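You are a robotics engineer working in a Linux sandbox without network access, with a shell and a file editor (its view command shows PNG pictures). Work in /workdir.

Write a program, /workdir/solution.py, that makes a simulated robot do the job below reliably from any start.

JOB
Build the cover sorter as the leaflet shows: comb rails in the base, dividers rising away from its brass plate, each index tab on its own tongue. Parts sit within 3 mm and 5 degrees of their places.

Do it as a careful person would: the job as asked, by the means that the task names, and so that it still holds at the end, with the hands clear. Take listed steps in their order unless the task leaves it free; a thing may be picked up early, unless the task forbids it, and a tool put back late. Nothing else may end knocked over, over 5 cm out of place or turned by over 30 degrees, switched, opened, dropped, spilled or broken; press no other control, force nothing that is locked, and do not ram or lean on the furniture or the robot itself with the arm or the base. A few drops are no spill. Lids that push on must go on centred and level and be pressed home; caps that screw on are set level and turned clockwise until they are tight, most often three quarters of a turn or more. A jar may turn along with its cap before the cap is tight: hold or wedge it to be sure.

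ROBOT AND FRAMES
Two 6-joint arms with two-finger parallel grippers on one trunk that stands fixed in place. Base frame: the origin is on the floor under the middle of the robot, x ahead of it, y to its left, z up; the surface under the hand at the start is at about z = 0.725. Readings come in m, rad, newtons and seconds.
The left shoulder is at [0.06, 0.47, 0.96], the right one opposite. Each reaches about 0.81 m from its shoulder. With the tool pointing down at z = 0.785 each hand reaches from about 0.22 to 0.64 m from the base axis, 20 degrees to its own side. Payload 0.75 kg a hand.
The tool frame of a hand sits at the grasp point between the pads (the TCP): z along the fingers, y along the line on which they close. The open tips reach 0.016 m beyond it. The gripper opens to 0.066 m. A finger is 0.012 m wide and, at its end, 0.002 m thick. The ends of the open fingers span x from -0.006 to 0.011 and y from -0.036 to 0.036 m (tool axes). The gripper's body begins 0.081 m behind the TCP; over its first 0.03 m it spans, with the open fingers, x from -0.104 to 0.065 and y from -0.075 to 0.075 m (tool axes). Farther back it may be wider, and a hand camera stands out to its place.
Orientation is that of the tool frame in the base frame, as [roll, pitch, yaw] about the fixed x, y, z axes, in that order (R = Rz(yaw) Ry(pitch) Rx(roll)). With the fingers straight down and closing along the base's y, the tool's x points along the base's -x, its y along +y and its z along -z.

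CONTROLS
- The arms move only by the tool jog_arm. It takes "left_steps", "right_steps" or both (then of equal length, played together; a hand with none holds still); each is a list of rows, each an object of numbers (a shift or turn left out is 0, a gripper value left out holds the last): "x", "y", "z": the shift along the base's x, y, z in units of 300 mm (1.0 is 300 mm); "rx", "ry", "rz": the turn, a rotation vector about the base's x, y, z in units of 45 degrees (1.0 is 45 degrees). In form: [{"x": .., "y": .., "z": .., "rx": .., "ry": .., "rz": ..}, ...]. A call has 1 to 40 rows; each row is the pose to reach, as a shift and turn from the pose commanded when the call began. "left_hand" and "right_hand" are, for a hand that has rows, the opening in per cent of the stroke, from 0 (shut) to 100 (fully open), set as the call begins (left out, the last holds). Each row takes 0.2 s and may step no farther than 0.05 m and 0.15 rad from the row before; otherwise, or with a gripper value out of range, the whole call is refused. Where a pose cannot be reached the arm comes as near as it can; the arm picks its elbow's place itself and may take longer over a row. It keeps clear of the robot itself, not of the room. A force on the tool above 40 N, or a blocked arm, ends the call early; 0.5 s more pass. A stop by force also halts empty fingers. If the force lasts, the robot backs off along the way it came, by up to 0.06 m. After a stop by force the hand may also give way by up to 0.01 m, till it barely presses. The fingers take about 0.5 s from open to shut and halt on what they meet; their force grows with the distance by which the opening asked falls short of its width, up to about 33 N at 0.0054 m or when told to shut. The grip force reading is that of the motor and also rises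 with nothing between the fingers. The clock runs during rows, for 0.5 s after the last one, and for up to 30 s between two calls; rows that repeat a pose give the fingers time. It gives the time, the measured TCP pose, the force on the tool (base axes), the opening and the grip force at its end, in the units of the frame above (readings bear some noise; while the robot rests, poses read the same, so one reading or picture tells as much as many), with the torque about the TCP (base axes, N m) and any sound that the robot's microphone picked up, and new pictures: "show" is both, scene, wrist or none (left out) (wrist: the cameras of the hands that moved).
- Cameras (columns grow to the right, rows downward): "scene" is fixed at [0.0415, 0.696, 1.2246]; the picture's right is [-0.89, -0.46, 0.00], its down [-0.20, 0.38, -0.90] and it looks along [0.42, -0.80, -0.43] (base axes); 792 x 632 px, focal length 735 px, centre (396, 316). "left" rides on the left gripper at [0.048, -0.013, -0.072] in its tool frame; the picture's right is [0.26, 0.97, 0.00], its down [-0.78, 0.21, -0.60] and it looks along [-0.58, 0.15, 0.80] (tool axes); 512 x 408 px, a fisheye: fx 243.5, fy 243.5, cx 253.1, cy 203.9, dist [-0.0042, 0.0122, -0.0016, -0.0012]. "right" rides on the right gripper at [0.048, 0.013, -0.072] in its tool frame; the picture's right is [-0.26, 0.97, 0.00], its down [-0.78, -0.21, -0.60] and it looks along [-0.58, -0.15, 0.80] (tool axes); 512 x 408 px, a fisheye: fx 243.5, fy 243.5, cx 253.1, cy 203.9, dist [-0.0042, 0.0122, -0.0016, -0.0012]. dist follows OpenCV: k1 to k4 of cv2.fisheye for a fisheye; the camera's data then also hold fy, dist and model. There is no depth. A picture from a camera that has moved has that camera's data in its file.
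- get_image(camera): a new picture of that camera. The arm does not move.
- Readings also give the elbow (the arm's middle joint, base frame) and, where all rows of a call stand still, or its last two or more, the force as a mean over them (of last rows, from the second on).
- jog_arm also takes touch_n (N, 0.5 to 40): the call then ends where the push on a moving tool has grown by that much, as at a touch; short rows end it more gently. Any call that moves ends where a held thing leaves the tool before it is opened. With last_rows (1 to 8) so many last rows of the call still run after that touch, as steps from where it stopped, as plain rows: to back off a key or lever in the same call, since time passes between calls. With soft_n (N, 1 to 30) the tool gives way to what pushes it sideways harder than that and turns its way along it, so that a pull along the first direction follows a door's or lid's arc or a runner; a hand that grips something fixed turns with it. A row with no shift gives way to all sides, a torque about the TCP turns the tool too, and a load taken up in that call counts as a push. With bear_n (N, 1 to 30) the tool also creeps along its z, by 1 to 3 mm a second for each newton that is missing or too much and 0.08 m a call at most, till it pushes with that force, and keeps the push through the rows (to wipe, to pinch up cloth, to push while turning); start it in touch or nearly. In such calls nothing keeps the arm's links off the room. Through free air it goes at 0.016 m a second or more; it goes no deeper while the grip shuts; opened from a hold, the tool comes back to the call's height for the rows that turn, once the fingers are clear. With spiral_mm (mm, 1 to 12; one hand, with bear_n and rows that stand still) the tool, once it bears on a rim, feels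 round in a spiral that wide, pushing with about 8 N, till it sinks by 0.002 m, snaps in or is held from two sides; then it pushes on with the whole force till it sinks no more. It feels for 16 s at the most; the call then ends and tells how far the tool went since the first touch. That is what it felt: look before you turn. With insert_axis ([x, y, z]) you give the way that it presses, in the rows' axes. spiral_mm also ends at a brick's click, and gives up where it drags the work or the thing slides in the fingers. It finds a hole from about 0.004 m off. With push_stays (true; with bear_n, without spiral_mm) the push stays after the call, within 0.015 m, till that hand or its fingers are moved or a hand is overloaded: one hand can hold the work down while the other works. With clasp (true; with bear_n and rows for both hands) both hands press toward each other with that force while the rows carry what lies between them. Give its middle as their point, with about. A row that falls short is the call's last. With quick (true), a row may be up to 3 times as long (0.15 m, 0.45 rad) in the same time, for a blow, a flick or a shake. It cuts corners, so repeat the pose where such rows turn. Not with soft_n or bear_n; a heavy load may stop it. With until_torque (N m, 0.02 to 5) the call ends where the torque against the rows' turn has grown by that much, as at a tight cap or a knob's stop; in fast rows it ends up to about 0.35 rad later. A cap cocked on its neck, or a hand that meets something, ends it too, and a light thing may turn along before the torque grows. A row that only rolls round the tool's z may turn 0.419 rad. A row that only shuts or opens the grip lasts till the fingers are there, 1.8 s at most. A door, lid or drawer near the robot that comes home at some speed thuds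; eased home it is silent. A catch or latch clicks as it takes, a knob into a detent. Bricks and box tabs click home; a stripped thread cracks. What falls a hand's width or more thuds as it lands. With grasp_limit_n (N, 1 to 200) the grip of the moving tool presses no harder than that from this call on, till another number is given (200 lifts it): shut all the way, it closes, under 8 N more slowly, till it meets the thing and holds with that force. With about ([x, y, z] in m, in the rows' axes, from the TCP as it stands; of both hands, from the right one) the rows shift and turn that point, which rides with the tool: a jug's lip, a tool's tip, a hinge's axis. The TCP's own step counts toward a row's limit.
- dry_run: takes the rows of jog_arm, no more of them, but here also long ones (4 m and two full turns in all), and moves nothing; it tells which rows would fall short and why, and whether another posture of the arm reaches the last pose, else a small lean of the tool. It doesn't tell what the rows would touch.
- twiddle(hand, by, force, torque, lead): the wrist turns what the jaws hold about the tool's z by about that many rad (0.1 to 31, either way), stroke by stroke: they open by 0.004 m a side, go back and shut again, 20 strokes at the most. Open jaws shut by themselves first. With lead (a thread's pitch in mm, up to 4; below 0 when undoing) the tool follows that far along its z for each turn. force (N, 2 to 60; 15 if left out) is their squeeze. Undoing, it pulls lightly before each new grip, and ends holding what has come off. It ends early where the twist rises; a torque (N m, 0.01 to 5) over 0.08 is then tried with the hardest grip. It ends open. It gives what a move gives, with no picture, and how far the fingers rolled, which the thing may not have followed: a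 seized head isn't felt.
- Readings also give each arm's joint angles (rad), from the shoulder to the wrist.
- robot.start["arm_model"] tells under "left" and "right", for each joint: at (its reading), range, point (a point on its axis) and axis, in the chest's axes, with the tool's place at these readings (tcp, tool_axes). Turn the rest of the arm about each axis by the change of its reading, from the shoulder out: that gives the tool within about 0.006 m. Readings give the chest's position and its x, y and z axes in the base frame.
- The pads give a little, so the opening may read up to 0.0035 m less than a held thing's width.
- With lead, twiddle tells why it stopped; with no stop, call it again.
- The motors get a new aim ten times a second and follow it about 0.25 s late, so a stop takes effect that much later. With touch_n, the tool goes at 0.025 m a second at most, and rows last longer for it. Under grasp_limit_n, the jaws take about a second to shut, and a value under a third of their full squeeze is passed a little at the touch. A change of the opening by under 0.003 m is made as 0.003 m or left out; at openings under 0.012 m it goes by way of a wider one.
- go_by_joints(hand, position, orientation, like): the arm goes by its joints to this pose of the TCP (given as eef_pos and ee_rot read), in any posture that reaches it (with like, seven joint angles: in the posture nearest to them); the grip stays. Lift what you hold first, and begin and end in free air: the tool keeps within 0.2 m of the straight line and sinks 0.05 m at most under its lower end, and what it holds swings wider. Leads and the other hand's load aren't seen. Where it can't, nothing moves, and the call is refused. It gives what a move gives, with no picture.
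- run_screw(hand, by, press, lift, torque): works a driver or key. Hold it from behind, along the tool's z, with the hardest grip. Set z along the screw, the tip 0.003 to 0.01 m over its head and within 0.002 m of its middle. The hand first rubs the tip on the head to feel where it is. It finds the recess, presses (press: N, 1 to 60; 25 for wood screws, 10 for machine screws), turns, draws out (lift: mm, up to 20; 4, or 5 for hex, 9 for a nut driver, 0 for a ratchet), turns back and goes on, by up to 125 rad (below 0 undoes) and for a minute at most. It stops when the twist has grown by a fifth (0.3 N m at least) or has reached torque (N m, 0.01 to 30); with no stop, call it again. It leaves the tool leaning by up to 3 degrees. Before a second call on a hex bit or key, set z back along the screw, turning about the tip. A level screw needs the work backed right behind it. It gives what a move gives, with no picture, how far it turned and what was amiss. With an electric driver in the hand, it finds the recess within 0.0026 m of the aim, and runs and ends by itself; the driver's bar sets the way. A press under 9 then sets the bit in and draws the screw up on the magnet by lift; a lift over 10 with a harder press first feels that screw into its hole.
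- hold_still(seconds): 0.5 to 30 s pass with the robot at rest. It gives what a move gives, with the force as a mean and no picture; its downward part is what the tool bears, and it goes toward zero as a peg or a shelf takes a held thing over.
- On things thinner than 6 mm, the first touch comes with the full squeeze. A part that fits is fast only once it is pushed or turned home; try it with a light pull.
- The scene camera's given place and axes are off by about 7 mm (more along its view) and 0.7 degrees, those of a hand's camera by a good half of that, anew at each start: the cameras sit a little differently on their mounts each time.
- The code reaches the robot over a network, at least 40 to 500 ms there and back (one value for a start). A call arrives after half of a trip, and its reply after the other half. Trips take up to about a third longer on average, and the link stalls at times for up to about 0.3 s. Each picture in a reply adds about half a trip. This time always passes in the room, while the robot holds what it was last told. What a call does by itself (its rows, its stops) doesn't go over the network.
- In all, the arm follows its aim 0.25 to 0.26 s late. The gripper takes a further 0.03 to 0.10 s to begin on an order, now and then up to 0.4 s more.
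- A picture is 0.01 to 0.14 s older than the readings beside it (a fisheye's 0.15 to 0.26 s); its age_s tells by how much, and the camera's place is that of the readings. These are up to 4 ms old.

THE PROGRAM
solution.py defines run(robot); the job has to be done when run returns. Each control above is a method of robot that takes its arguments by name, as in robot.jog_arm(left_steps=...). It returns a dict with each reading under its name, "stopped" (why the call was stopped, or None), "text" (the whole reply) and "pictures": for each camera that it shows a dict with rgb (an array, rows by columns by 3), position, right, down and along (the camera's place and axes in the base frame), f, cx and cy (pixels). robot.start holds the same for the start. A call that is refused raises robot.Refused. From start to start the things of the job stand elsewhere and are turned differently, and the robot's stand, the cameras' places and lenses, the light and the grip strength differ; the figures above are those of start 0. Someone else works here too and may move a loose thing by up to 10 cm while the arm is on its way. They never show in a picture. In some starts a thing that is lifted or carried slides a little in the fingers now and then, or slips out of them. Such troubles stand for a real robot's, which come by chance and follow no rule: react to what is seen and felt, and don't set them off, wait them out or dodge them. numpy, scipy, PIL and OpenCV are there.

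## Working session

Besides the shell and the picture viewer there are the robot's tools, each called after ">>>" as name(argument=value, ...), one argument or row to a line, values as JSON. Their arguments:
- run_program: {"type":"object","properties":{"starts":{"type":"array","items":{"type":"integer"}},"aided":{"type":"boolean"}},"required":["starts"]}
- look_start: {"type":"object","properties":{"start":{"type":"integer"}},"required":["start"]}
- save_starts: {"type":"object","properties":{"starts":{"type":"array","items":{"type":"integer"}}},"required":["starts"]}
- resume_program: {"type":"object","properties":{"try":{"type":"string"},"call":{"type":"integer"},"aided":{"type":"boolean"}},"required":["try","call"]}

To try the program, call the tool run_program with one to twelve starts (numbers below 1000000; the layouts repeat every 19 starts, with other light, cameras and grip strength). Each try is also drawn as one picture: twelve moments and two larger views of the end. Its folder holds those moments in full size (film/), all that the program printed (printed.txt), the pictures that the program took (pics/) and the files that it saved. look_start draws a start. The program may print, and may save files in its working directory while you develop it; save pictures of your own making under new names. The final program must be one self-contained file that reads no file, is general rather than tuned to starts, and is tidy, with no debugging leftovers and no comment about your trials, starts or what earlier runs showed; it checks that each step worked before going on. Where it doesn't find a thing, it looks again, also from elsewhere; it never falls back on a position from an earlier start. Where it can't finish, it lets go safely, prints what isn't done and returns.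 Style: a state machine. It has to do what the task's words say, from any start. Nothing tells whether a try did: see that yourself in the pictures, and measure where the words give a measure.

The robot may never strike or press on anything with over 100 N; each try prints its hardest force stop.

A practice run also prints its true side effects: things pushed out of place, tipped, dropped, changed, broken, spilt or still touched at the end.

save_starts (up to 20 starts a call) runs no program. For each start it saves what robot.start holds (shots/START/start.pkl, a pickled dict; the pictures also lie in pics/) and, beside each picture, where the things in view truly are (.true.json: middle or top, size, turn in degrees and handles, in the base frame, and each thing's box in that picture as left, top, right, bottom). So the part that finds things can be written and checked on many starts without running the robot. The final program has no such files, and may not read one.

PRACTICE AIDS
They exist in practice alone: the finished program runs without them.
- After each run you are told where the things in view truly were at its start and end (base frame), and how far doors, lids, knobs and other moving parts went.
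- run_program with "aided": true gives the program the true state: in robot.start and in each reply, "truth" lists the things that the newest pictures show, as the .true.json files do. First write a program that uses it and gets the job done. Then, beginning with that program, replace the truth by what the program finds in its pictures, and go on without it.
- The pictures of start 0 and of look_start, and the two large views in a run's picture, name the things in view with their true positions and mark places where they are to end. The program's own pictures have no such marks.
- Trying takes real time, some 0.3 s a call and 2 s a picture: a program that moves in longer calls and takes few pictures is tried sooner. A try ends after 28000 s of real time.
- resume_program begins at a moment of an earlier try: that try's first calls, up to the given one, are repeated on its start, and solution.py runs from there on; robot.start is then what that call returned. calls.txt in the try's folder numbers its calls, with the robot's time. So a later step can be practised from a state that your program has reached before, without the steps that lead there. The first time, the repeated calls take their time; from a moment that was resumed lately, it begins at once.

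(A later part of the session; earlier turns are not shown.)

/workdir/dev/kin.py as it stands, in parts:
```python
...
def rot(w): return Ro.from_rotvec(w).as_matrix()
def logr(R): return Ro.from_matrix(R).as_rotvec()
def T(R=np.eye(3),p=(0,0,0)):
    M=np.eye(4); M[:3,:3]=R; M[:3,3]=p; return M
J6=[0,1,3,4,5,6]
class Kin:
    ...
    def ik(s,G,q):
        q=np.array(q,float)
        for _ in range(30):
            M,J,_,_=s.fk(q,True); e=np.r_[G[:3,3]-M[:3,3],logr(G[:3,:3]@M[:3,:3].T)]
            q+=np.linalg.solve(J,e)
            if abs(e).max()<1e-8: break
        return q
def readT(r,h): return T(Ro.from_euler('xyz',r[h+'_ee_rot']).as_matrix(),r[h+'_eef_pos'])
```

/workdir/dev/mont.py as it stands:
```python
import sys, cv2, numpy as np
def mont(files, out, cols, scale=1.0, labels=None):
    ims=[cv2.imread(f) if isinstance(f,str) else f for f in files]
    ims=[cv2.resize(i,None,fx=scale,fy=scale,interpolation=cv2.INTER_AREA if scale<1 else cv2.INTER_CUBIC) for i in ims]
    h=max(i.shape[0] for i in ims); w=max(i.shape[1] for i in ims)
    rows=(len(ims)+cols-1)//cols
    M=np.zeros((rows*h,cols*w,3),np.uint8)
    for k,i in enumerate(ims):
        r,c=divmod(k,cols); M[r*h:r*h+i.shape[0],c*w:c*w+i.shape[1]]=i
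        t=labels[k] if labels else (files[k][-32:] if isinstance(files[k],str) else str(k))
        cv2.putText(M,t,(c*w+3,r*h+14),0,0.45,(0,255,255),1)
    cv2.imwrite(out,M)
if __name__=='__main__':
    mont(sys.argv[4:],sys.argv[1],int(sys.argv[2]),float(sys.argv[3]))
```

View /workdir/dev/m1.png

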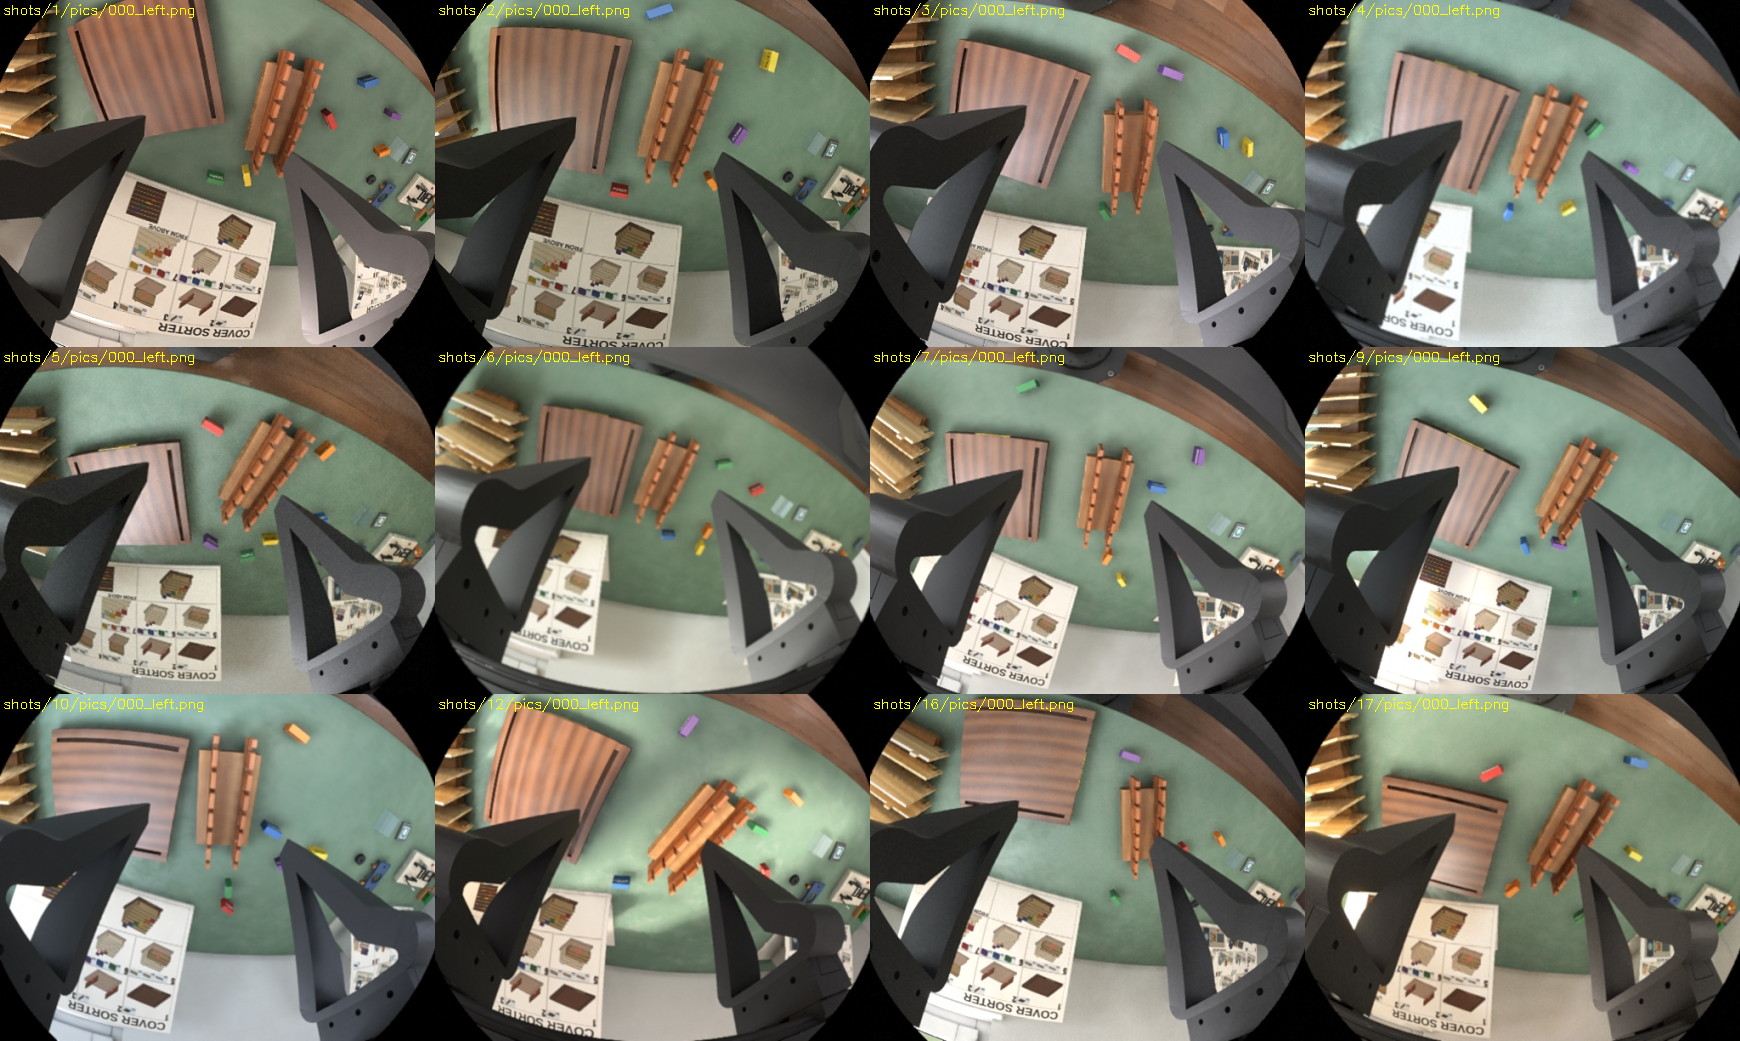

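View /workdir/dev/m2.png

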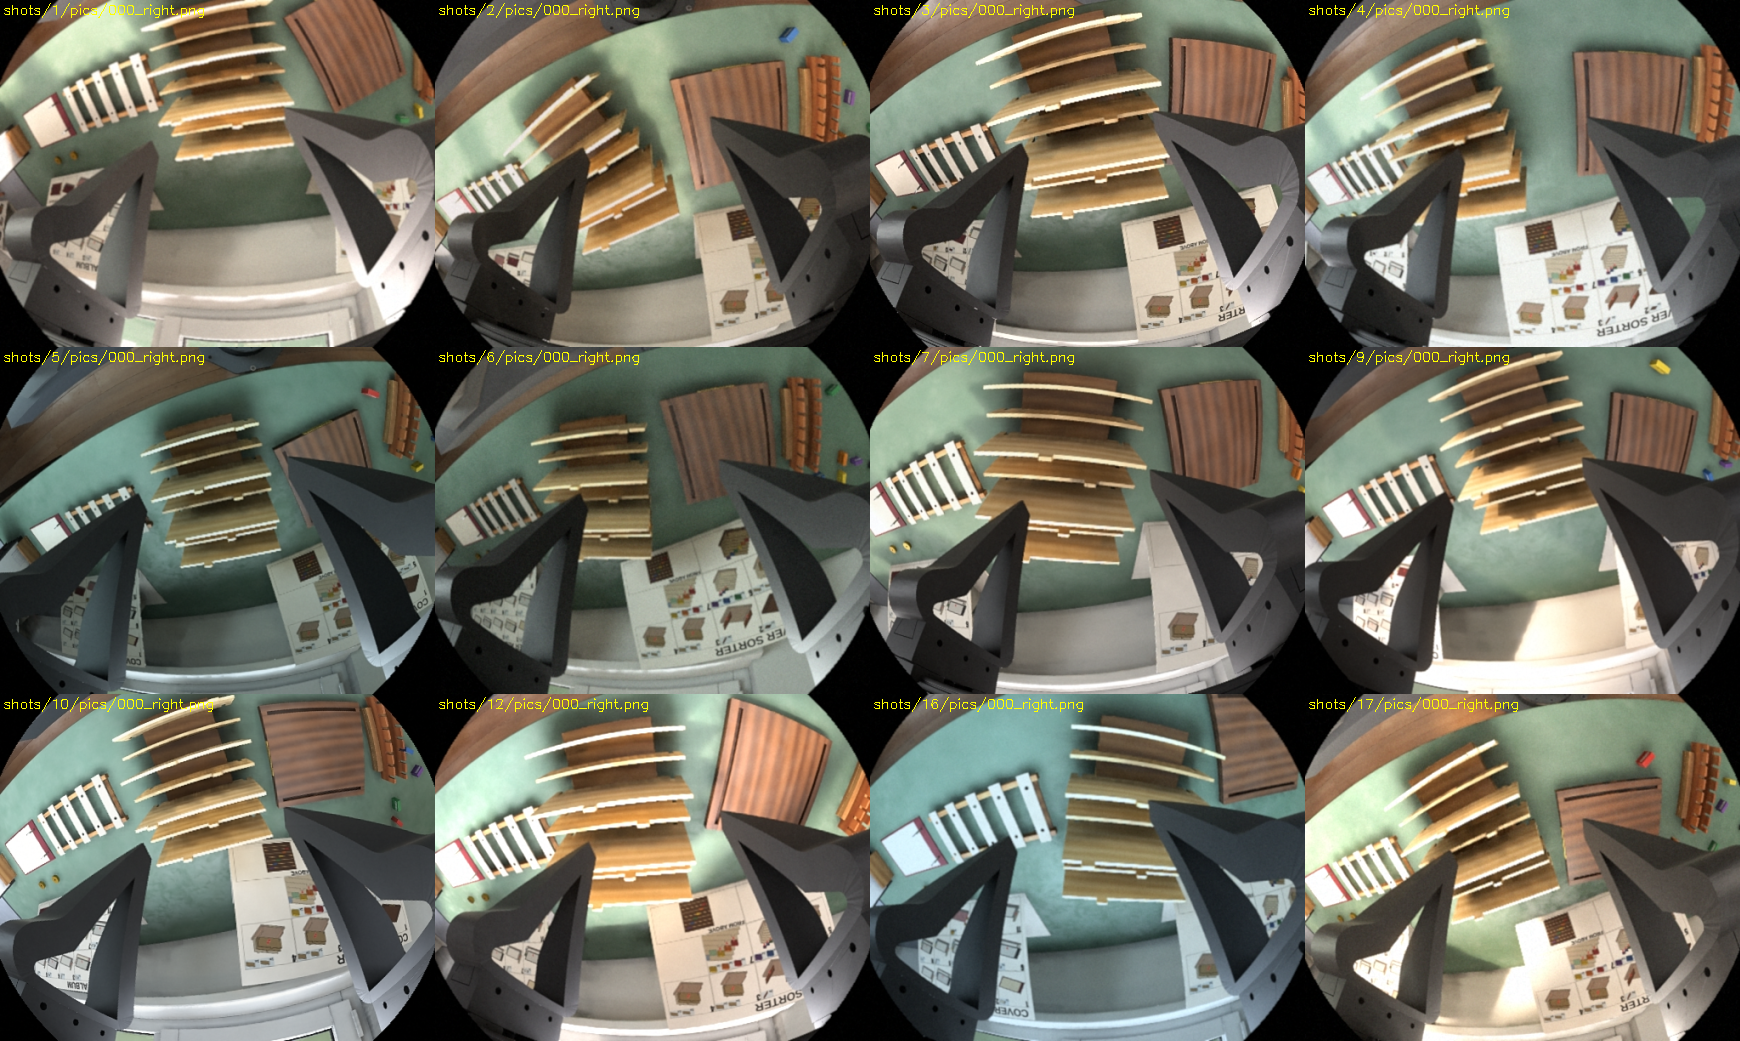

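```bash
cd /workdir; cat > dev/v0.py <<'E'
import sys; sys.path.insert(0,'/workdir/dev')
from kin import *
import cv2, json
from scipy.ndimage import map_coordinates
def camT(p): return T(Ro.from_matrix(np.array([p['right'],p['down'],p['along']]).T).as_matrix(),p['position'])
def inv(M): return T(M[:3,:3].T,-M[:3,:3].T@M[:3,3])
def app(M,P): return P@M[:3,:3].T+M[:3,3]
def proj(p,P):
    if 'dist' in p:
        r=np.hypot(P[...,0],P[...,1])+1e-12; t=np.arctan2(r,P[...,2]); k=p['dist']; t2=t*t
        s=t*(1+t2*(k[0]+t2*(k[1]+t2*(k[2]+t2*k[3]))))/r
    else: s=1/np.maximum(P[...,2],1e-6)
    return np.stack([p['cx']+p['f']*s*P[...,0],p['cy']+p['f']*s*P[...,1]],-1)
def unproj(p,U):
    x=(U[...,0]-p['cx'])/p['f']; y=(U[...,1]-p['cy'])/p['f']
    if 'dist' not in p:
        d=np.stack([x,y,np.ones_like(x)],-1); return d/np.linalg.norm(d,axis=-1,keepdims=True)
    rd=np.hypot(x,y)+1e-12; t=rd.copy(); k=p['dist']
    for _ in range(8):
        t2=t*t; t=rd/(1+t2*(k[0]+t2*(k[1]+t2*(k[2]+t2*k[3]))))
    return np.stack([x/rd*np.sin(t),y/rd*np.sin(t),np.cos(t)],-1)
def Tz(x,y,z,yaw): return T(rot([0,0,np.radians(yaw)]),[x,y,z])
def rectify(p,Tc,O,ex,ey,xr,yr,res):
    xs=np.arange(xr[0],xr[1],res); ys=np.arange(yr[1],yr[0],-res)
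    P=np.array(O)+xs[None,:,None]*np.array(ex)+ys[:,None,None]*np.array(ey)
    U=proj(p,app(inv(Tc),P)).astype(np.float32)
    return cv2.remap(np.ascontiguousarray(p['rgb'][...,::-1]),U[...,0],U[...,1],cv2.INTER_CUBIC)
def load(run):
    L=pickle.load(open(run+'/log.pkl','rb')); out=[]; last=None
    for i,(n,k,r) in enumerate(L):
        if 'left_eef_pos' in r: last=r
        for c,p in (r.get('pictures') or {}).items(): out.append((i,c,p,last))
    return L,out
E
cat > dev/a2.py <<'E'
from v0 import *
L,P=load('runs/003_start0')
B=Tz(0.415,-0.059,0.745,-89)
ims=[]
for i,c,p,r in P:
    if c=='scene': continue
    if i<2: print(c,np.round(inv(readT(r,c))@camT(p),4))
    im=cv2.resize(p['rgb'][...,::-1].copy(),None,fx=1,fy=1)
    C=np.array([[-.105,-.11,0],[.105,-.11,0],[.105,.11,0],[-.105,.11,0]])
    for a in range(4):
        Q=np.linspace(C[a],C[(a+1)%4],30); U=proj(p,app(inv(camT(p))@B,Q))
        cv2.polylines(im,[U.round().astype(np.int32)],False,(0,255,255),1)
    if i in(6,7,8,9,15,16): ims.append(im)
from mont import mont
mont(ims,'dev/m1.png',3,1.0)
for s in range(6):
    d=pickle.load(open(f'shots/{s}/start.pkl','rb'))
    for c in('left','right'):
        M=inv(readT(d,c))@camT(d['pictures'][c]); print(s,c,M[:3,3],logr(M[:3,:3]))
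E
python3 dev/a2.py
```

```text
right [[-0.2556 -0.775  -0.5779  0.048 ]
 [ 0.9668 -0.2057 -0.1518  0.013 ]
 [-0.0012 -0.5975  0.8019 -0.0731]
 [ 0.      0.      0.      1.    ]]
left [[ 0.2546 -0.7759 -0.5772  0.0492]
 [ 0.967   0.2051  0.151  -0.0127]
 [ 0.0012 -0.5966  0.8025 -0.0725]
 [ 0.      0.      0.      1.    ]]
left [[ 0.2548 -0.7759 -0.5771  0.049 ]
 [ 0.967   0.2043  0.1522 -0.0131]
 [-0.0002 -0.5969  0.8023 -0.0726]
 [ 0.      0.      0.      1.    ]]
0 left [ 0.0492 -0.0127 -0.0725] [-0.5427 -0.4199  1.2652]
0 right [ 0.048   0.013  -0.0731] [-0.45   -0.5824  1.759 ]
1 left [ 0.0471 -0.0122 -0.0727] [-0.542  -0.421   1.2656]
1 right [ 0.0485  0.0127 -0.0739] [-0.4479 -0.5856  1.76  ]
2 left [ 0.049  -0.0122 -0.0731] [-0.5445 -0.418   1.2641]
2 right [ 0.0476  0.0129 -0.0732] [-0.4498 -0.5818  1.7576]
3 left [ 0.0494 -0.0126 -0.0728] [-0.5437 -0.4169  1.2643]
3 right [ 0.0479  0.0129 -0.0734] [-0.4482 -0.5812  1.7595]
4 left [ 0.0487 -0.0119 -0.0731] [-0.5432 -0.4195  1.2645]
4 right [ 0.0478  0.0122 -0.0737] [-0.4485 -0.5842  1.7589]
5 left [ 0.0494 -0.0139 -0.0731] [-0.5447 -0.4187  1.2628]
5 right [ 0.0484  0.0132 -0.0737] [-0.4492 -0.583   1.7582]
```

View /workdir/dev/m1.png

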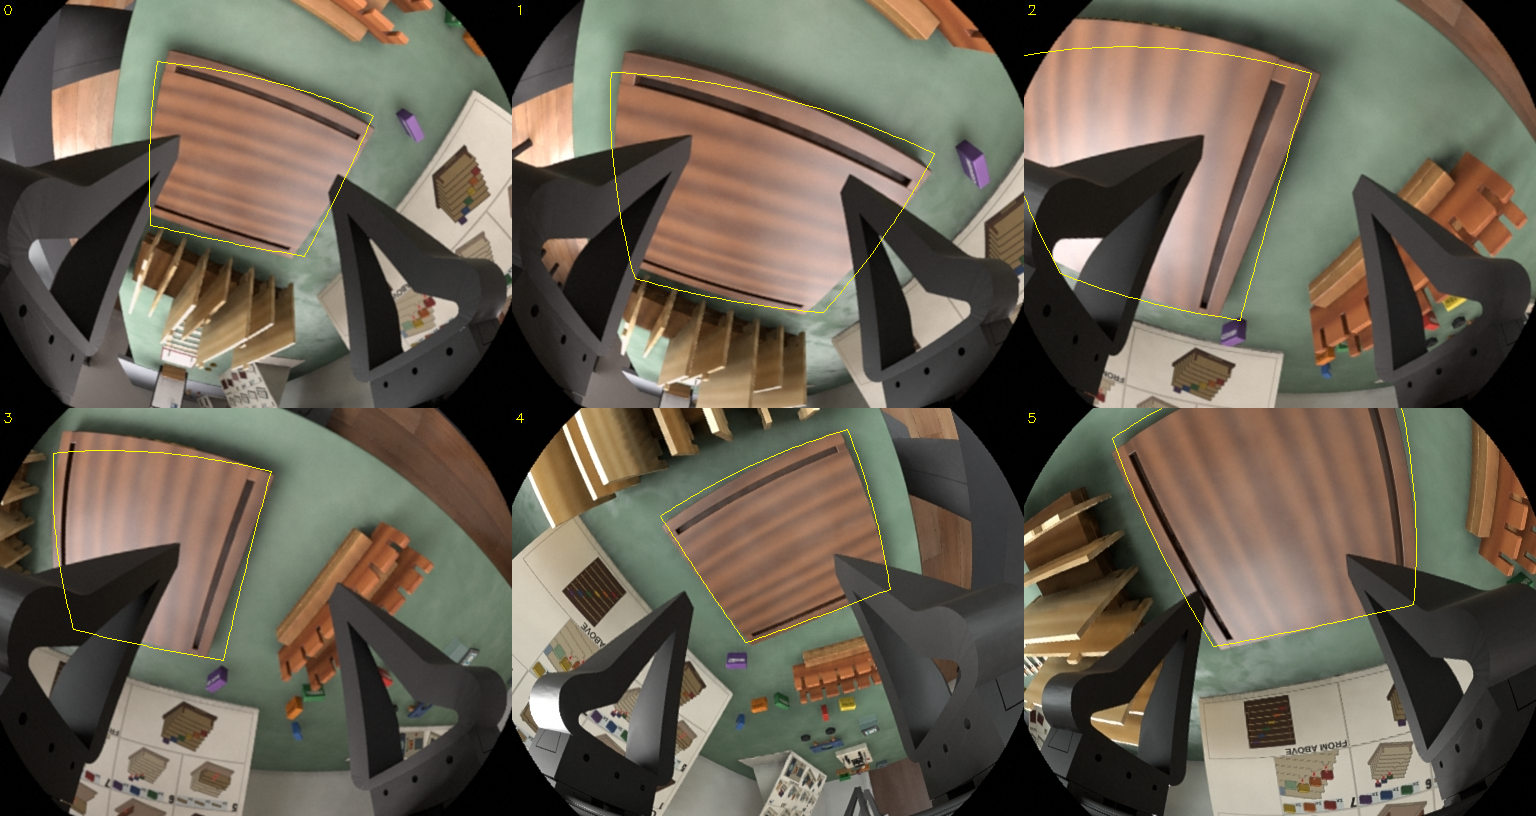

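```bash
cd /workdir; cat > dev/v1.py <<'E'
from v0 import *
class Shape:
    def __init__(s): s.P=[];s.D=[];s.N1=[];s.N2=[];s.tag=[];s.boxes=[];s.step=[]
    def edge(s,a,b,n1,n2,tag='',step=0.003):
        a=np.array(a,float);b=np.array(b,float);l=np.linalg.norm(b-a);n=max(1,int(round(l/step)))
        for t in (np.arange(n)+.5)/n:
            s.P.append(a+t*(b-a));s.D.append((b-a)/l);s.N1.append(n1);s.N2.append(n2);s.tag.append(tag);s.step.append(l/n)
    def box(s,lo,hi,tag='',edges=True,step=0.003):
        s.boxes.append([lo,hi]); c=np.array([lo,hi]); E=np.eye(3)
        if not edges: return
        for k in range(3):
            i,j=(k+1)%3,(k+2)%3
            for a in(0,1):
                for b in(0,1):
                    p=np.zeros(3);p[i]=c[a,i];p[j]=c[b,j];q=p.copy();p[k]=lo[k];q[k]=hi[k]
                    s.edge(p,q,E[i]*(2*a-1),E[j]*(2*b-1),tag,step)
    def prism(s,poly,t,tags=None):
        for i,(a,b) in enumerate(zip(poly,poly[1:]+poly[:1])):
            d=np.subtract(b,a);d=d/np.hypot(*d);n=np.array([d[1],0,-d[0]])
            for sy in(-1,1): s.edge([a[0],sy*t/2,a[1]],[b[0],sy*t/2,b[1]],n,[0,sy,0],tags[i] if tags else '')
            c=poly[(i+2)%len(poly)];e=np.subtract(c,b);e=e/np.hypot(*e)
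            if d[0]*e[1]-d[1]*e[0]>0.9: s.edge([b[0],-t/2,b[1]],[b[0],t/2,b[1]],n,[e[1],0,-e[0]],'x')
    def done(s):
        for k in 'P D N1 N2 tag boxes step'.split(): setattr(s,k,np.array(getattr(s,k)))
        return s
def blocked(boxes,o,P):
    d=P-o; d=np.where(abs(d)<1e-9,1e-9,d)[:,None]
    a=(boxes[:,0]+2e-4-o)/d;b=(boxes[:,1]-2e-4-o)/d
    tn=np.minimum(a,b).max(2);tf=np.maximum(a,b).min(2)
    return ((tn<tf)&(tn<0.999)&(tf>0)).any(1)
def base_shape(gx=0.088,gw=0.008,gl=0.199):
    s=Shape(); s.box([-.105,-.11,0],[.105,.11,.02],'b')
    for x in(-gx,gx):
        for e in(-1,1):
            s.edge([x+e*gw/2,-gl/2,.02],[x+e*gw/2,gl/2,.02],[0,0,1],[-e,0,0],'g')
            s.edge([x-gw/2,e*gl/2,.02],[x+gw/2,e*gl/2,.02],[0,0,1],[0,-e,0],'ge')
    return s.done()
def prep(p):
    if 'g' not in p:
        im=cv2.GaussianBlur(p['rgb'].astype(np.float32),(0,0),0.6)
        l=np.log(im+25); p['g']=np.dstack([l.mean(2),2.5*(l[...,0]-l[...,1]),1.2*(l[...,1]-l[...,2])])
        p['warm']=l[...,0]-l[...,1]
        grey=(np.abs(l[...,0]-l[...,1])<0.07)&(np.abs(l[...,1]-l[...,2])<0.09)
        p['grey']=grey
    return p
def samp(im,U): return cv2.remap(im,U[...,0].astype(np.float32),U[...,1].astype(np.float32),cv2.INTER_LINEAR,borderMode=cv2.BORDER_REPLICATE)
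FM={'left':[[(0,150),(182,126),(188,150),(100,365),(110,408),(0,408)],[(332,166),(470,255),(512,260),(512,408),(355,408),(322,195)]],
    'right':[[(175,175),(188,200),(165,408),(0,408),(0,270),(30,255)],[(315,140),(512,160),(512,408),(400,408),(395,350),(316,170)]]}
def valid(c,p):
    m=np.zeros(p['rgb'].shape[:2],np.uint8)
    if c=='scene': m[3:-3,3:-3]=1; return m
    cv2.circle(m,(253,204),255,1,-1); m[:3]=0;m[-3:]=0
    if p.get('fm',True):
        for q in FM[c]: cv2.fillPoly(m,[np.array(q,np.int32)],0)
    return m
def visible(c,p,Tc,objs):
    out=[]; m=valid(c,p); Ti=inv(Tc)
    for s,M in objs:
        P=app(M,s.P); o=app(inv(M),Tc[:3,3]); v=o-s.P
        ok=((v*s.N1).sum(1)>0)|((v*s.N2).sum(1)>0)
        C=app(Ti,P); U=proj(p,C); ui=U.round().astype(int)
        ok&=(C[:,2]>0.01)&(ui[:,0]>=0)&(ui[:,0]<m.shape[1])&(ui[:,1]>=0)&(ui[:,1]<m.shape[0])
        ok[ok]&=m[ui[ok,1],ui[ok,0]]>0
        for s2,M2 in objs:
            if ok.any(): I=inv(M2); ok[ok]&=~blocked(s2.boxes,app(I,Tc[:3,3]),app(I,P[ok]))
        out.append(np.nonzero(ok)[0])
    return out
def measure(p,Tc,P,D,rng,sig):
    Ti=inv(Tc); U=proj(p,app(Ti,P)); t=proj(p,app(Ti,P+1e-4*D))-U; ln=np.linalg.norm(t,axis=1)+1e-9; t/=ln[:,None]; n=np.c_[-t[:,1],t[:,0]]
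    o=np.arange(-rng-1,rng+1.01,0.5)
    pr=sum(samp(p['g'],U[:,None]+o[None,:,None]*n[:,None]+a*t[:,None]) for a in(-1,0,1))/3
    g=np.linalg.norm(pr[:,2:]-pr[:,:-2],axis=2); o=o[1:-1]
    pk=(g[:,1:-1]>=g[:,2:])&(g[:,1:-1]>g[:,:-2])
    sc=pk*np.minimum(g[:,1:-1],0.25)*np.exp(-0.5*(o[1:-1]/sig)**2); k=sc.argmax(1)+1; r=np.arange(len(P))
    a,b,c=g[r,k-1],g[r,k],g[r,k+1]; d=o[k]+0.25*(a-c)/np.minimum(a-2*b+c,-1e-6)
    return U,n,np.clip(d,-rng,rng),np.where(sc.max(1)>0,np.clip((b-0.02)/0.1,0,1),0)*np.minimum(1,ln*1e4*0.003/2)
def bump(x): return T(rot(x[3:]),x[:3])
def fitcam(c,p,Tc,objs,sched=(20,14,9,6,4,3,2,2),prior=(0.02,0.1)):
    prep(p); T0=Tc.copy()
    for rng in sched:
        V=visible(c,p,Tc,objs)
        P=np.concatenate([app(M,s.P[v]) for (s,M),v in zip(objs,V)]); D=np.concatenate([s.D[v]@M[:3,:3].T for (s,M),v in zip(objs,V)])
        U,n,d,w=measure(p,Tc,P,D,rng,rng*0.7)
        J=np.stack([((proj(p,app(inv(Tc@bump(e*1e-5)),P))-U)*n).sum(1)/1e-5 for e in np.eye(6)],1)
        x=np.zeros(6); E=inv(T0)@Tc; x0=np.r_[E[:3,3],logr(E[:3,:3])]; W=np.diag(1/np.repeat(prior,3)**2)
        for sc in(rng*.6,rng*.4,rng*.3,rng*.25,rng*.2):
            ww=w/(1+((d-J@x)/sc)**2)**2/sc**2*0.2; x=np.linalg.solve(J.T@(ww[:,None]*J)+W,J.T@(ww*d)-W@x0)
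        Tc=Tc@bump(x)
    r=d-J@x
    return Tc,(np.average(abs(r)<0.7,weights=w+1e-9),w.sum(),np.sqrt(np.average(np.minimum(r*r,1),weights=w+1e-9)))
def overlay(c,p,Tc,objs,z=2):
    im=cv2.resize(p['rgb'][...,::-1].copy(),None,fx=z,fy=z,interpolation=cv2.INTER_CUBIC)
    for (s,M),v in zip(objs,visible(c,p,Tc,objs)):
        for u in proj(p,app(inv(Tc)@M,s.P[v])): cv2.circle(im,tuple((((u+.5)*z-.5)*8).round().astype(int)),6,(255,255,0),-1,cv2.LINE_AA,3)
    return im
E
cat > dev/a3.py <<'E'
from v1 import *
from mont import mont
L,P=load('runs/003_start0')
B=Tz(0.415,-0.059,0.725,-89); objs=[(base_shape(),B)]
ims=[];R=[]
for i,c,p,r in P:
    if i in(6,7,8,9,15,16):
        best=None
        for dx in(-.05,0,.05):
          for dy in (-.05,0,.05):
            Tc,q=fitcam(c,p,camT(p)@bump(np.array([0,0,0,dx,dy,0])),objs)
            if best is None or q[0]*q[1]>best[1][0]*best[1][1]: best=Tc,q
        Tc,q=best
        print(i,c,np.round(q,2),np.round((Tc[:3,3]-p['position'])*1e3,1),np.degrees(logr(Tc[:3,:3]@camT(p)[:3,:3].T)).round(2))
        ims.append(overlay(c,p,Tc,objs,1.2))
        R.append(rectify(p,Tc,app(B,np.array([0,0,.02])),B[:3,0],B[:3,1],(-.12,.12),(-.12,.12),0.0004))
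mont(ims,'dev/m1.png',3,1.0); mont(R,'dev/m2.png',3,1.0)
E
python3 dev/a3.py
```

```text
6 left [  0.61 554.56   0.64] [-2.7  1.3  1.3] [-0.9   1.85  6.09]
7 left [  0.74 520.19   0.57] [-3.3 -0.6  2. ] [-0.72  1.85  6.54]
8 left [  0.72 265.93   0.55] [ 7.5 -5.9  4.2] [0.21 1.68 6.96]
9 left [  0.61 410.13   0.63] [ 8.  -5.   4.3] [0.07 1.79 6.68]
15 right [  0.87 545.32   0.44] [-4.8 -3.3  2.2] [-0.01  0.53 -3.01]
16 right [  0.72 367.73   0.56] [-2.4  9.   1.6] [-1.19  0.18 -2.96]
```

View /workdir/dev/m2.png

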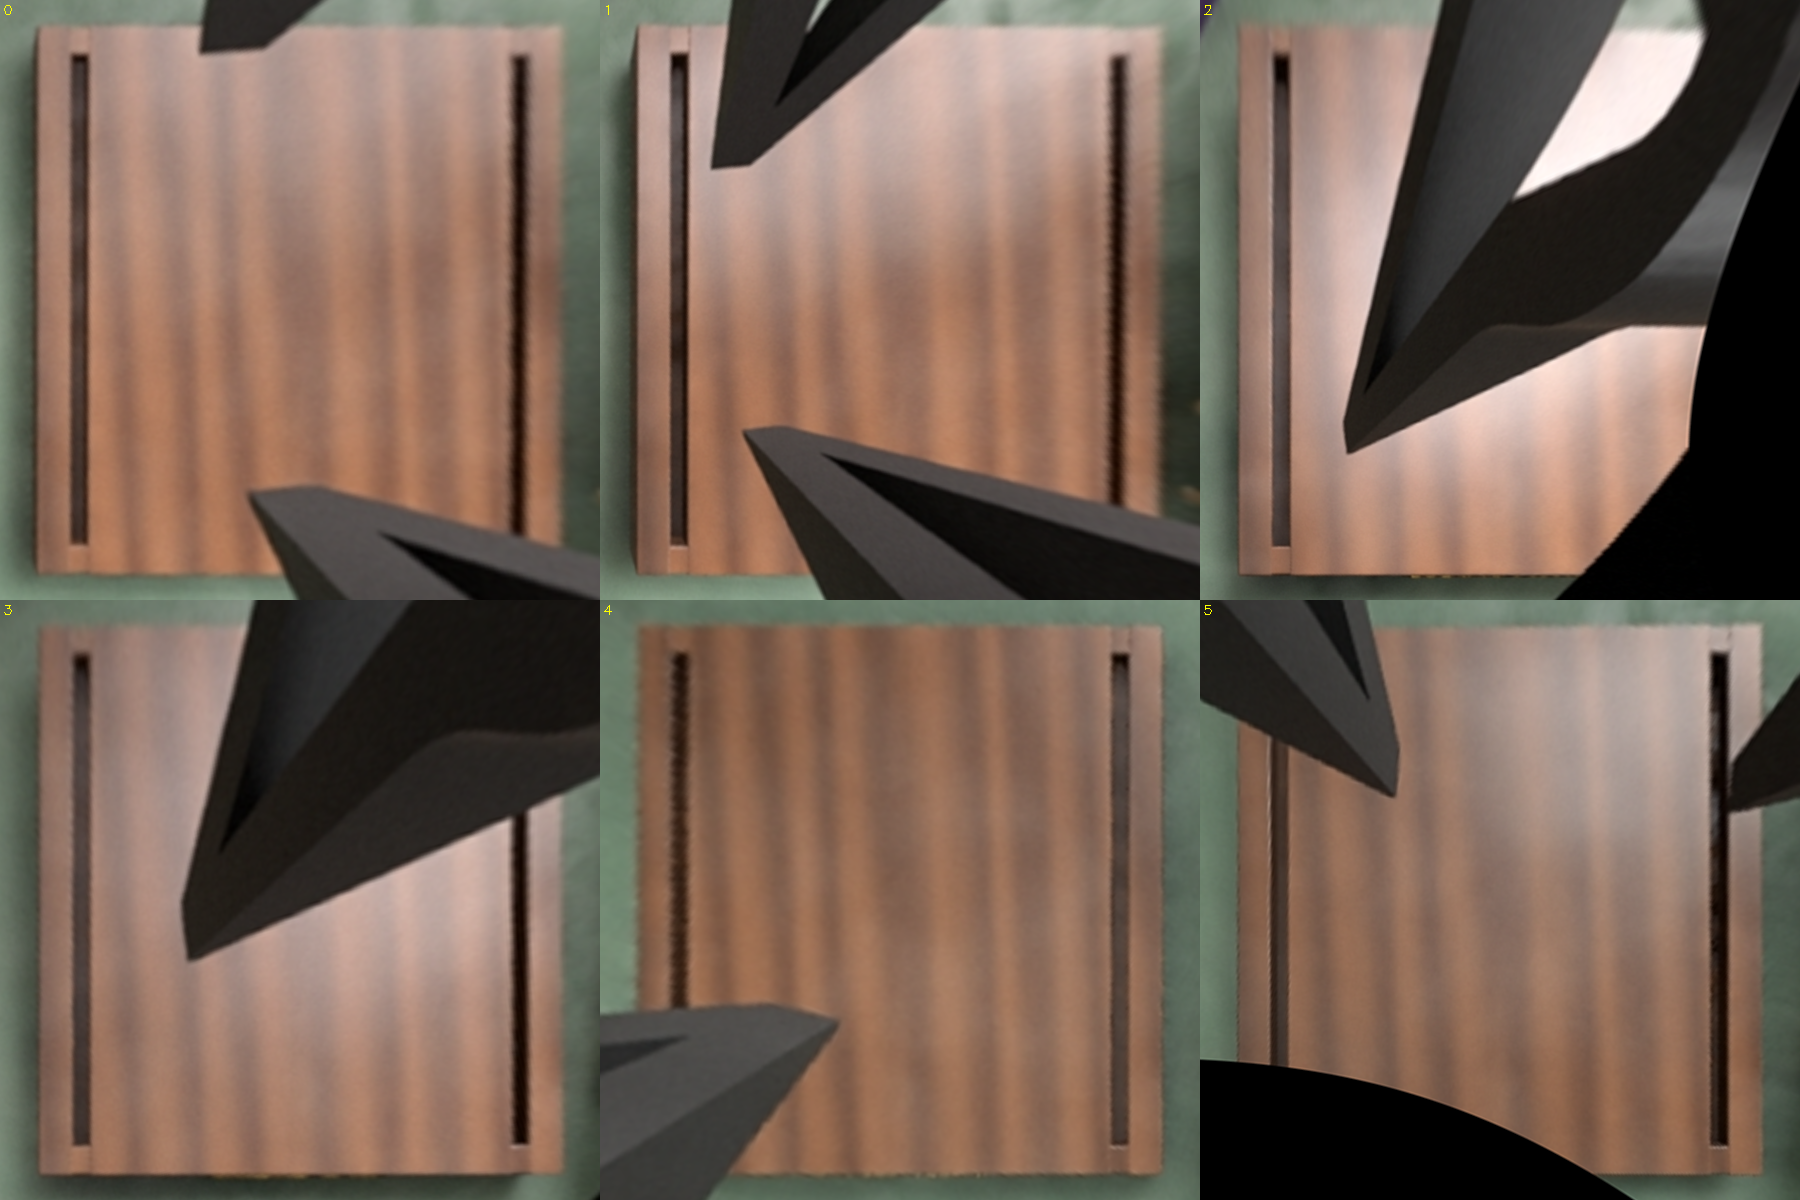

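```bash
cd /workdir; sed -i 's/def base_shape(gx=0.088,gw=0.008,gl=0.199)/def base_shape(gx=0.088,gw=0.007,gl=0.197)/' dev/v1.py; cat > dev/a4.py <<'E'
from v1 import *
from mont import mont
L,P=load('runs/004_start0')
B=Tz(0.415,-0.059,0.725,-89); objs=[(base_shape(),B)]
K=Kin(L[0][2],'right')
Ms=[inv(readT(r,c))@camT(p) for i,c,p,r in P if c=='right']
M=T(Ro.from_matrix([m[:3,:3] for m in Ms]).mean().as_matrix(),np.mean([m[:3,3] for m in Ms],0))
print(M, np.std([m[:3,3] for m in Ms],0)*1e3,np.std([logr(m[:3,:3]@M[:3,:3].T) for m in Ms],0)*1e3)
q0=None
for i,c,p,r in P:
    if c=='right' and i>0:
        q=np.array(r[c+'_joint angles'])[J6]
        qe=K.ik(readT(r,c),q); qc=K.ik(camT(p)@inv(M),q)
        Tc,s=fitcam(c,p,T(rot([0,0,-.05]))@camT(p)*[1,1,1,0]+camT(p)*[0,0,0,1],objs)
        qt=K.ik(Tc@inv(M),q)
        if q0 is None: q0=q
        print(i,np.round(s,2),'q',np.round((qc-q0)*1e3).astype(int),'cam-q',np.round((qc-q)*1e3,1),'eef-q',np.round((qe-q)*1e3,1),'true-cam',np.round((qt-qc)*1e3,1))
E
python3 dev/a4.py
```

```text
[[-0.2568 -0.7756 -0.5767  0.048 ]
 [ 0.9665 -0.2058 -0.1535  0.0129]
 [ 0.0004 -0.5968  0.8024 -0.0733]
 [ 0.      0.      0.      1.    ]] [0.1519 0.189  0.1578] [0.5734 0.7027 0.7076]
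5 [  0.98 365.     0.23] q [-1  0  1 -1  0  0] cam-q [-0.8 -0.2  0.8 -1.3 -0.5 -0.2] eef-q [-0.3 -0.9  1.4 -1.1 -0.2 -0.5] true-cam [ 9.1 -8.1  6.8 -0.9  5.4 60.1]
7 [  0.97 367.     0.26] q [ 5  1  5 -1 -2  3] cam-q [ 0.2 -0.9  0.7 -0.6  0.3 -0.9] eef-q [-0.  -1.6  1.7 -1.4 -0.2 -0.1] true-cam [ 8.6 -8.9  8.5 -1.3  3.2 60.5]
10 [  0.95 367.     0.29] q [21  2 -4 14 11 21] cam-q [-0.4 -0.2  0.8  0.3 -0.1  0.3] eef-q [-0.3 -1.4  2.1 -0.5 -1.2 -0.1] true-cam [ 8.3 -8.9  8.2 -1.2  4.2 61. ]
13 [  0.95 373.91   0.3 ] q [ 37   0 -22  28  28  32] cam-q [ 1.   0.4 -0.2  0.3  0.3  0. ] eef-q [ 1.4  0.9 -1.1 -0.3  0.4  0.8] true-cam [  7.8 -10.3  12.6  -0.9   0.7  59.5]
16 [  0.94 390.69   0.32] q [ 49  -6 -42  50  46  44] cam-q [-0.4 -0.8  0.3 -0.9 -0.7  0.4] eef-q [-0.4  0.1 -1.  -1.  -0.6  1.7] true-cam [  7.2 -10.    9.8   0.2   3.1  58.3]
19 [  0.94 400.55   0.3 ] q [ 52 -11 -44  51  48  48] cam-q [ 0.2  0.7 -1.2 -0.4 -1.3  0. ] eef-q [ 0.4  0.8 -1.5 -0.6  0.1 -0.3] true-cam [ 8.4 -9.7  8.6 -0.9  4.6 59.8]
22 [  0.94 407.53   0.3 ] q [ 53 -16 -43  51  43  49] cam-q [-0.7 -0.5  2.  -0.2 -1.3 -0.1] eef-q [-0.3  1.  -0.5 -0.6 -0.8 -0.2] true-cam [ 8.3 -8.9  6.6 -0.4  5.3 59.5]
25 [  0.95 397.79   0.29] q [ 38 -16 -27  41  27  36] cam-q [ 0.1 -1.   0.6  0.5  1.   0.5] eef-q [-0.1 -1.   1.   1.8  1.  -0.4] true-cam [  9.  -10.5   9.9  -1.1   2.8  60.5]
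28 [  0.95 383.     0.29] q [ 23 -16 -12  25  14  23] cam-q [ 0.6 -1.3  0.3 -0.7 -0.3  0.5] eef-q [ 0.9 -1.3  0.1 -0.4 -0.3  0.7] true-cam [  9.7 -12.2  13.8  -1.3  -0.6  61.6]
31 [  0.95 384.     0.28] q [ 8 -9  3 10 -3  8] cam-q [ 0.5 -1.2  0.9 -0.4 -0.8  1.1] eef-q [ 0.3 -2.   2.3 -1.  -1.9  1.9] true-cam [ 8.4 -9.2  6.9 -0.5  4.7 60. ]
34 [  0.98 362.     0.21] q [ -5   5  17 -11 -16  -8] cam-q [ 1.2  0.8 -1.  -0.5  0.5 -0.1] eef-q [ 1.   0.6 -0.1 -1.1 -0.2 -0.7] true-cam [ 7.9 -9.7 10.2  0.4  2.3 58.3]
37 [  0.99 351.     0.22] q [-16  17  30 -22 -28 -15] cam-q [ 0.3 -0.6  0.1  0.9  0.1  0.2] eef-q [ 0.3 -1.   1.2  1.  -0.7 -0.5] true-cam [ 7.5 -8.9  9.9  0.4  1.3 57.4]
40 [  0.99 342.     0.22] q [-20  22  35 -25 -32 -25] cam-q [-0.9 -0.8  0.1 -0.8 -0.7 -0.9] eef-q [-1.7  0.2 -0.8  0.6  0.  -3. ] true-cam [ 7.3 -9.5 12.   0.5 -0.9 57.2]
43 [  0.95 366.     0.3 ] q [10 21 12  6 -5  9] cam-q [-0.  -1.6  2.9  0.8 -1.6 -0.5] eef-q [ 0.1 -0.7  1.6  0.3 -0.8  0.5] true-cam [ 8.7 -6.8  5.2 -1.1  6.2 60.5]
46 [  0.95 377.86   0.29] q [ 40  -4 -19  33  27  37] cam-q [ 0.3 -0.8  1.5  0.3 -1.  -0.5] eef-q [ 0.4 -0.8  1.3  0.2 -1.5  0.2] true-cam [  6.9 -11.7  13.    0.7  -0.4  58.1]
47 [  0.88 231.31   0.4 ] q [-59  54  68 -53 -68 -61] cam-q [-0.5 -0.8  0.3 -1.1 -0.4  0.2] eef-q [-0.2 -1.   1.3 -1.4 -1.4  1.1] true-cam [ 29.2  43.2 -91.5 -30.3  92.   86. ]
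50 [  0.95 391.49   0.3 ] q [ 58 -22 -36  57  44  56] cam-q [ 1.2 -0.2 -0.3 -0.5  0.3 -0.1] eef-q [ 1.2 -1.6  2.9 -0.4 -2.4  0.4] true-cam [ 1.4 -7.7 21.6 -6.4 -4.  52.4]
53 [  0.89 231.17   0.39] q [-57  56  65 -56 -62 -62] cam-q [-0.9 -0.   1.8  0.  -1.3  0.2] eef-q [-0.8  0.8 -0.3  1.4  0.1 -0.4] true-cam [ 27.5  39.3 -82.8 -28.3  78.3  88.1]
56 [  0.95 392.57   0.29] q [ 57 -17 -48  60  53  54] cam-q [-0.3  0.2  0.8 -1.1 -1.1 -1.1] eef-q [-1.1 -0.5  1.  -0.5 -0.4 -3. ] true-cam [ 1.4 -8.  26.8 -9.6 -9.  54.9]
```

```bash
cd /workdir; cat > dev/a5.py <<'E'
from v1 import *
from mont import mont
L,P=load('runs/003_start0')
B=Tz(0.415,-0.059,0.725,-89)
def plate(l,t,h): s=Shape(); s.box([-l/2,-t/2,0],[l/2,t/2,h]); return s.done()
R1=Tz(.401,.192,.735,-9);R2=Tz(.394,.148,.735,-9)
objs=[(base_shape(),B),(plate(.196,.006,.048),R1),(plate(.196,.006,.048),R2)]
off={'left':np.array([0,0,0,0,0,0.])}
R=[];O=[]
for i,c,p,r in P:
    if i in(3,4,2):
        Tt=readT(r,c); T0=T(rot(np.radians([-.3,1.8,0])))@Tt@bump(np.array([0,0,0,0,0,-.113]))*[1,1,1,0]+Tt*[0,0,0,1]
        Tc,q=fitcam(c,p,T0@inv(Tt)@camT(p),objs,sched=(12,9,6,4,3,2,2))
        print(i,q); O.append(overlay(c,p,Tc,objs,1.2))
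        if i>2:R.append(rectify(p,Tc,app(R1,np.array([0,.003,0])),R1[:3,0],R1[:3,2],(-.11,.11),(-.015,.06),0.00012))
        else: R.append(rectify(p,Tc,app(R1,np.array([0,-0.022,0.018-0.005])),R1[:3,0],R1[:3,1],(-.11,.11),(-.05,.05),0.00012))
mont(O,'dev/m1.png',3,1.0); mont(R[1:],'dev/m2.png',1,1.0)
E
python3 dev/a5.py
```

```text
2 (np.float64(0.5951128936432867), np.float64(515.6404531746525), np.float64(0.663086736279123))
3 (np.float64(0.39418577713428393), np.float64(671.4963458714144), np.float64(0.7751103816339399))
4 (np.float64(0.47535356047517197), np.float64(514.4153931176611), np.float64(0.7322135506619797))
```

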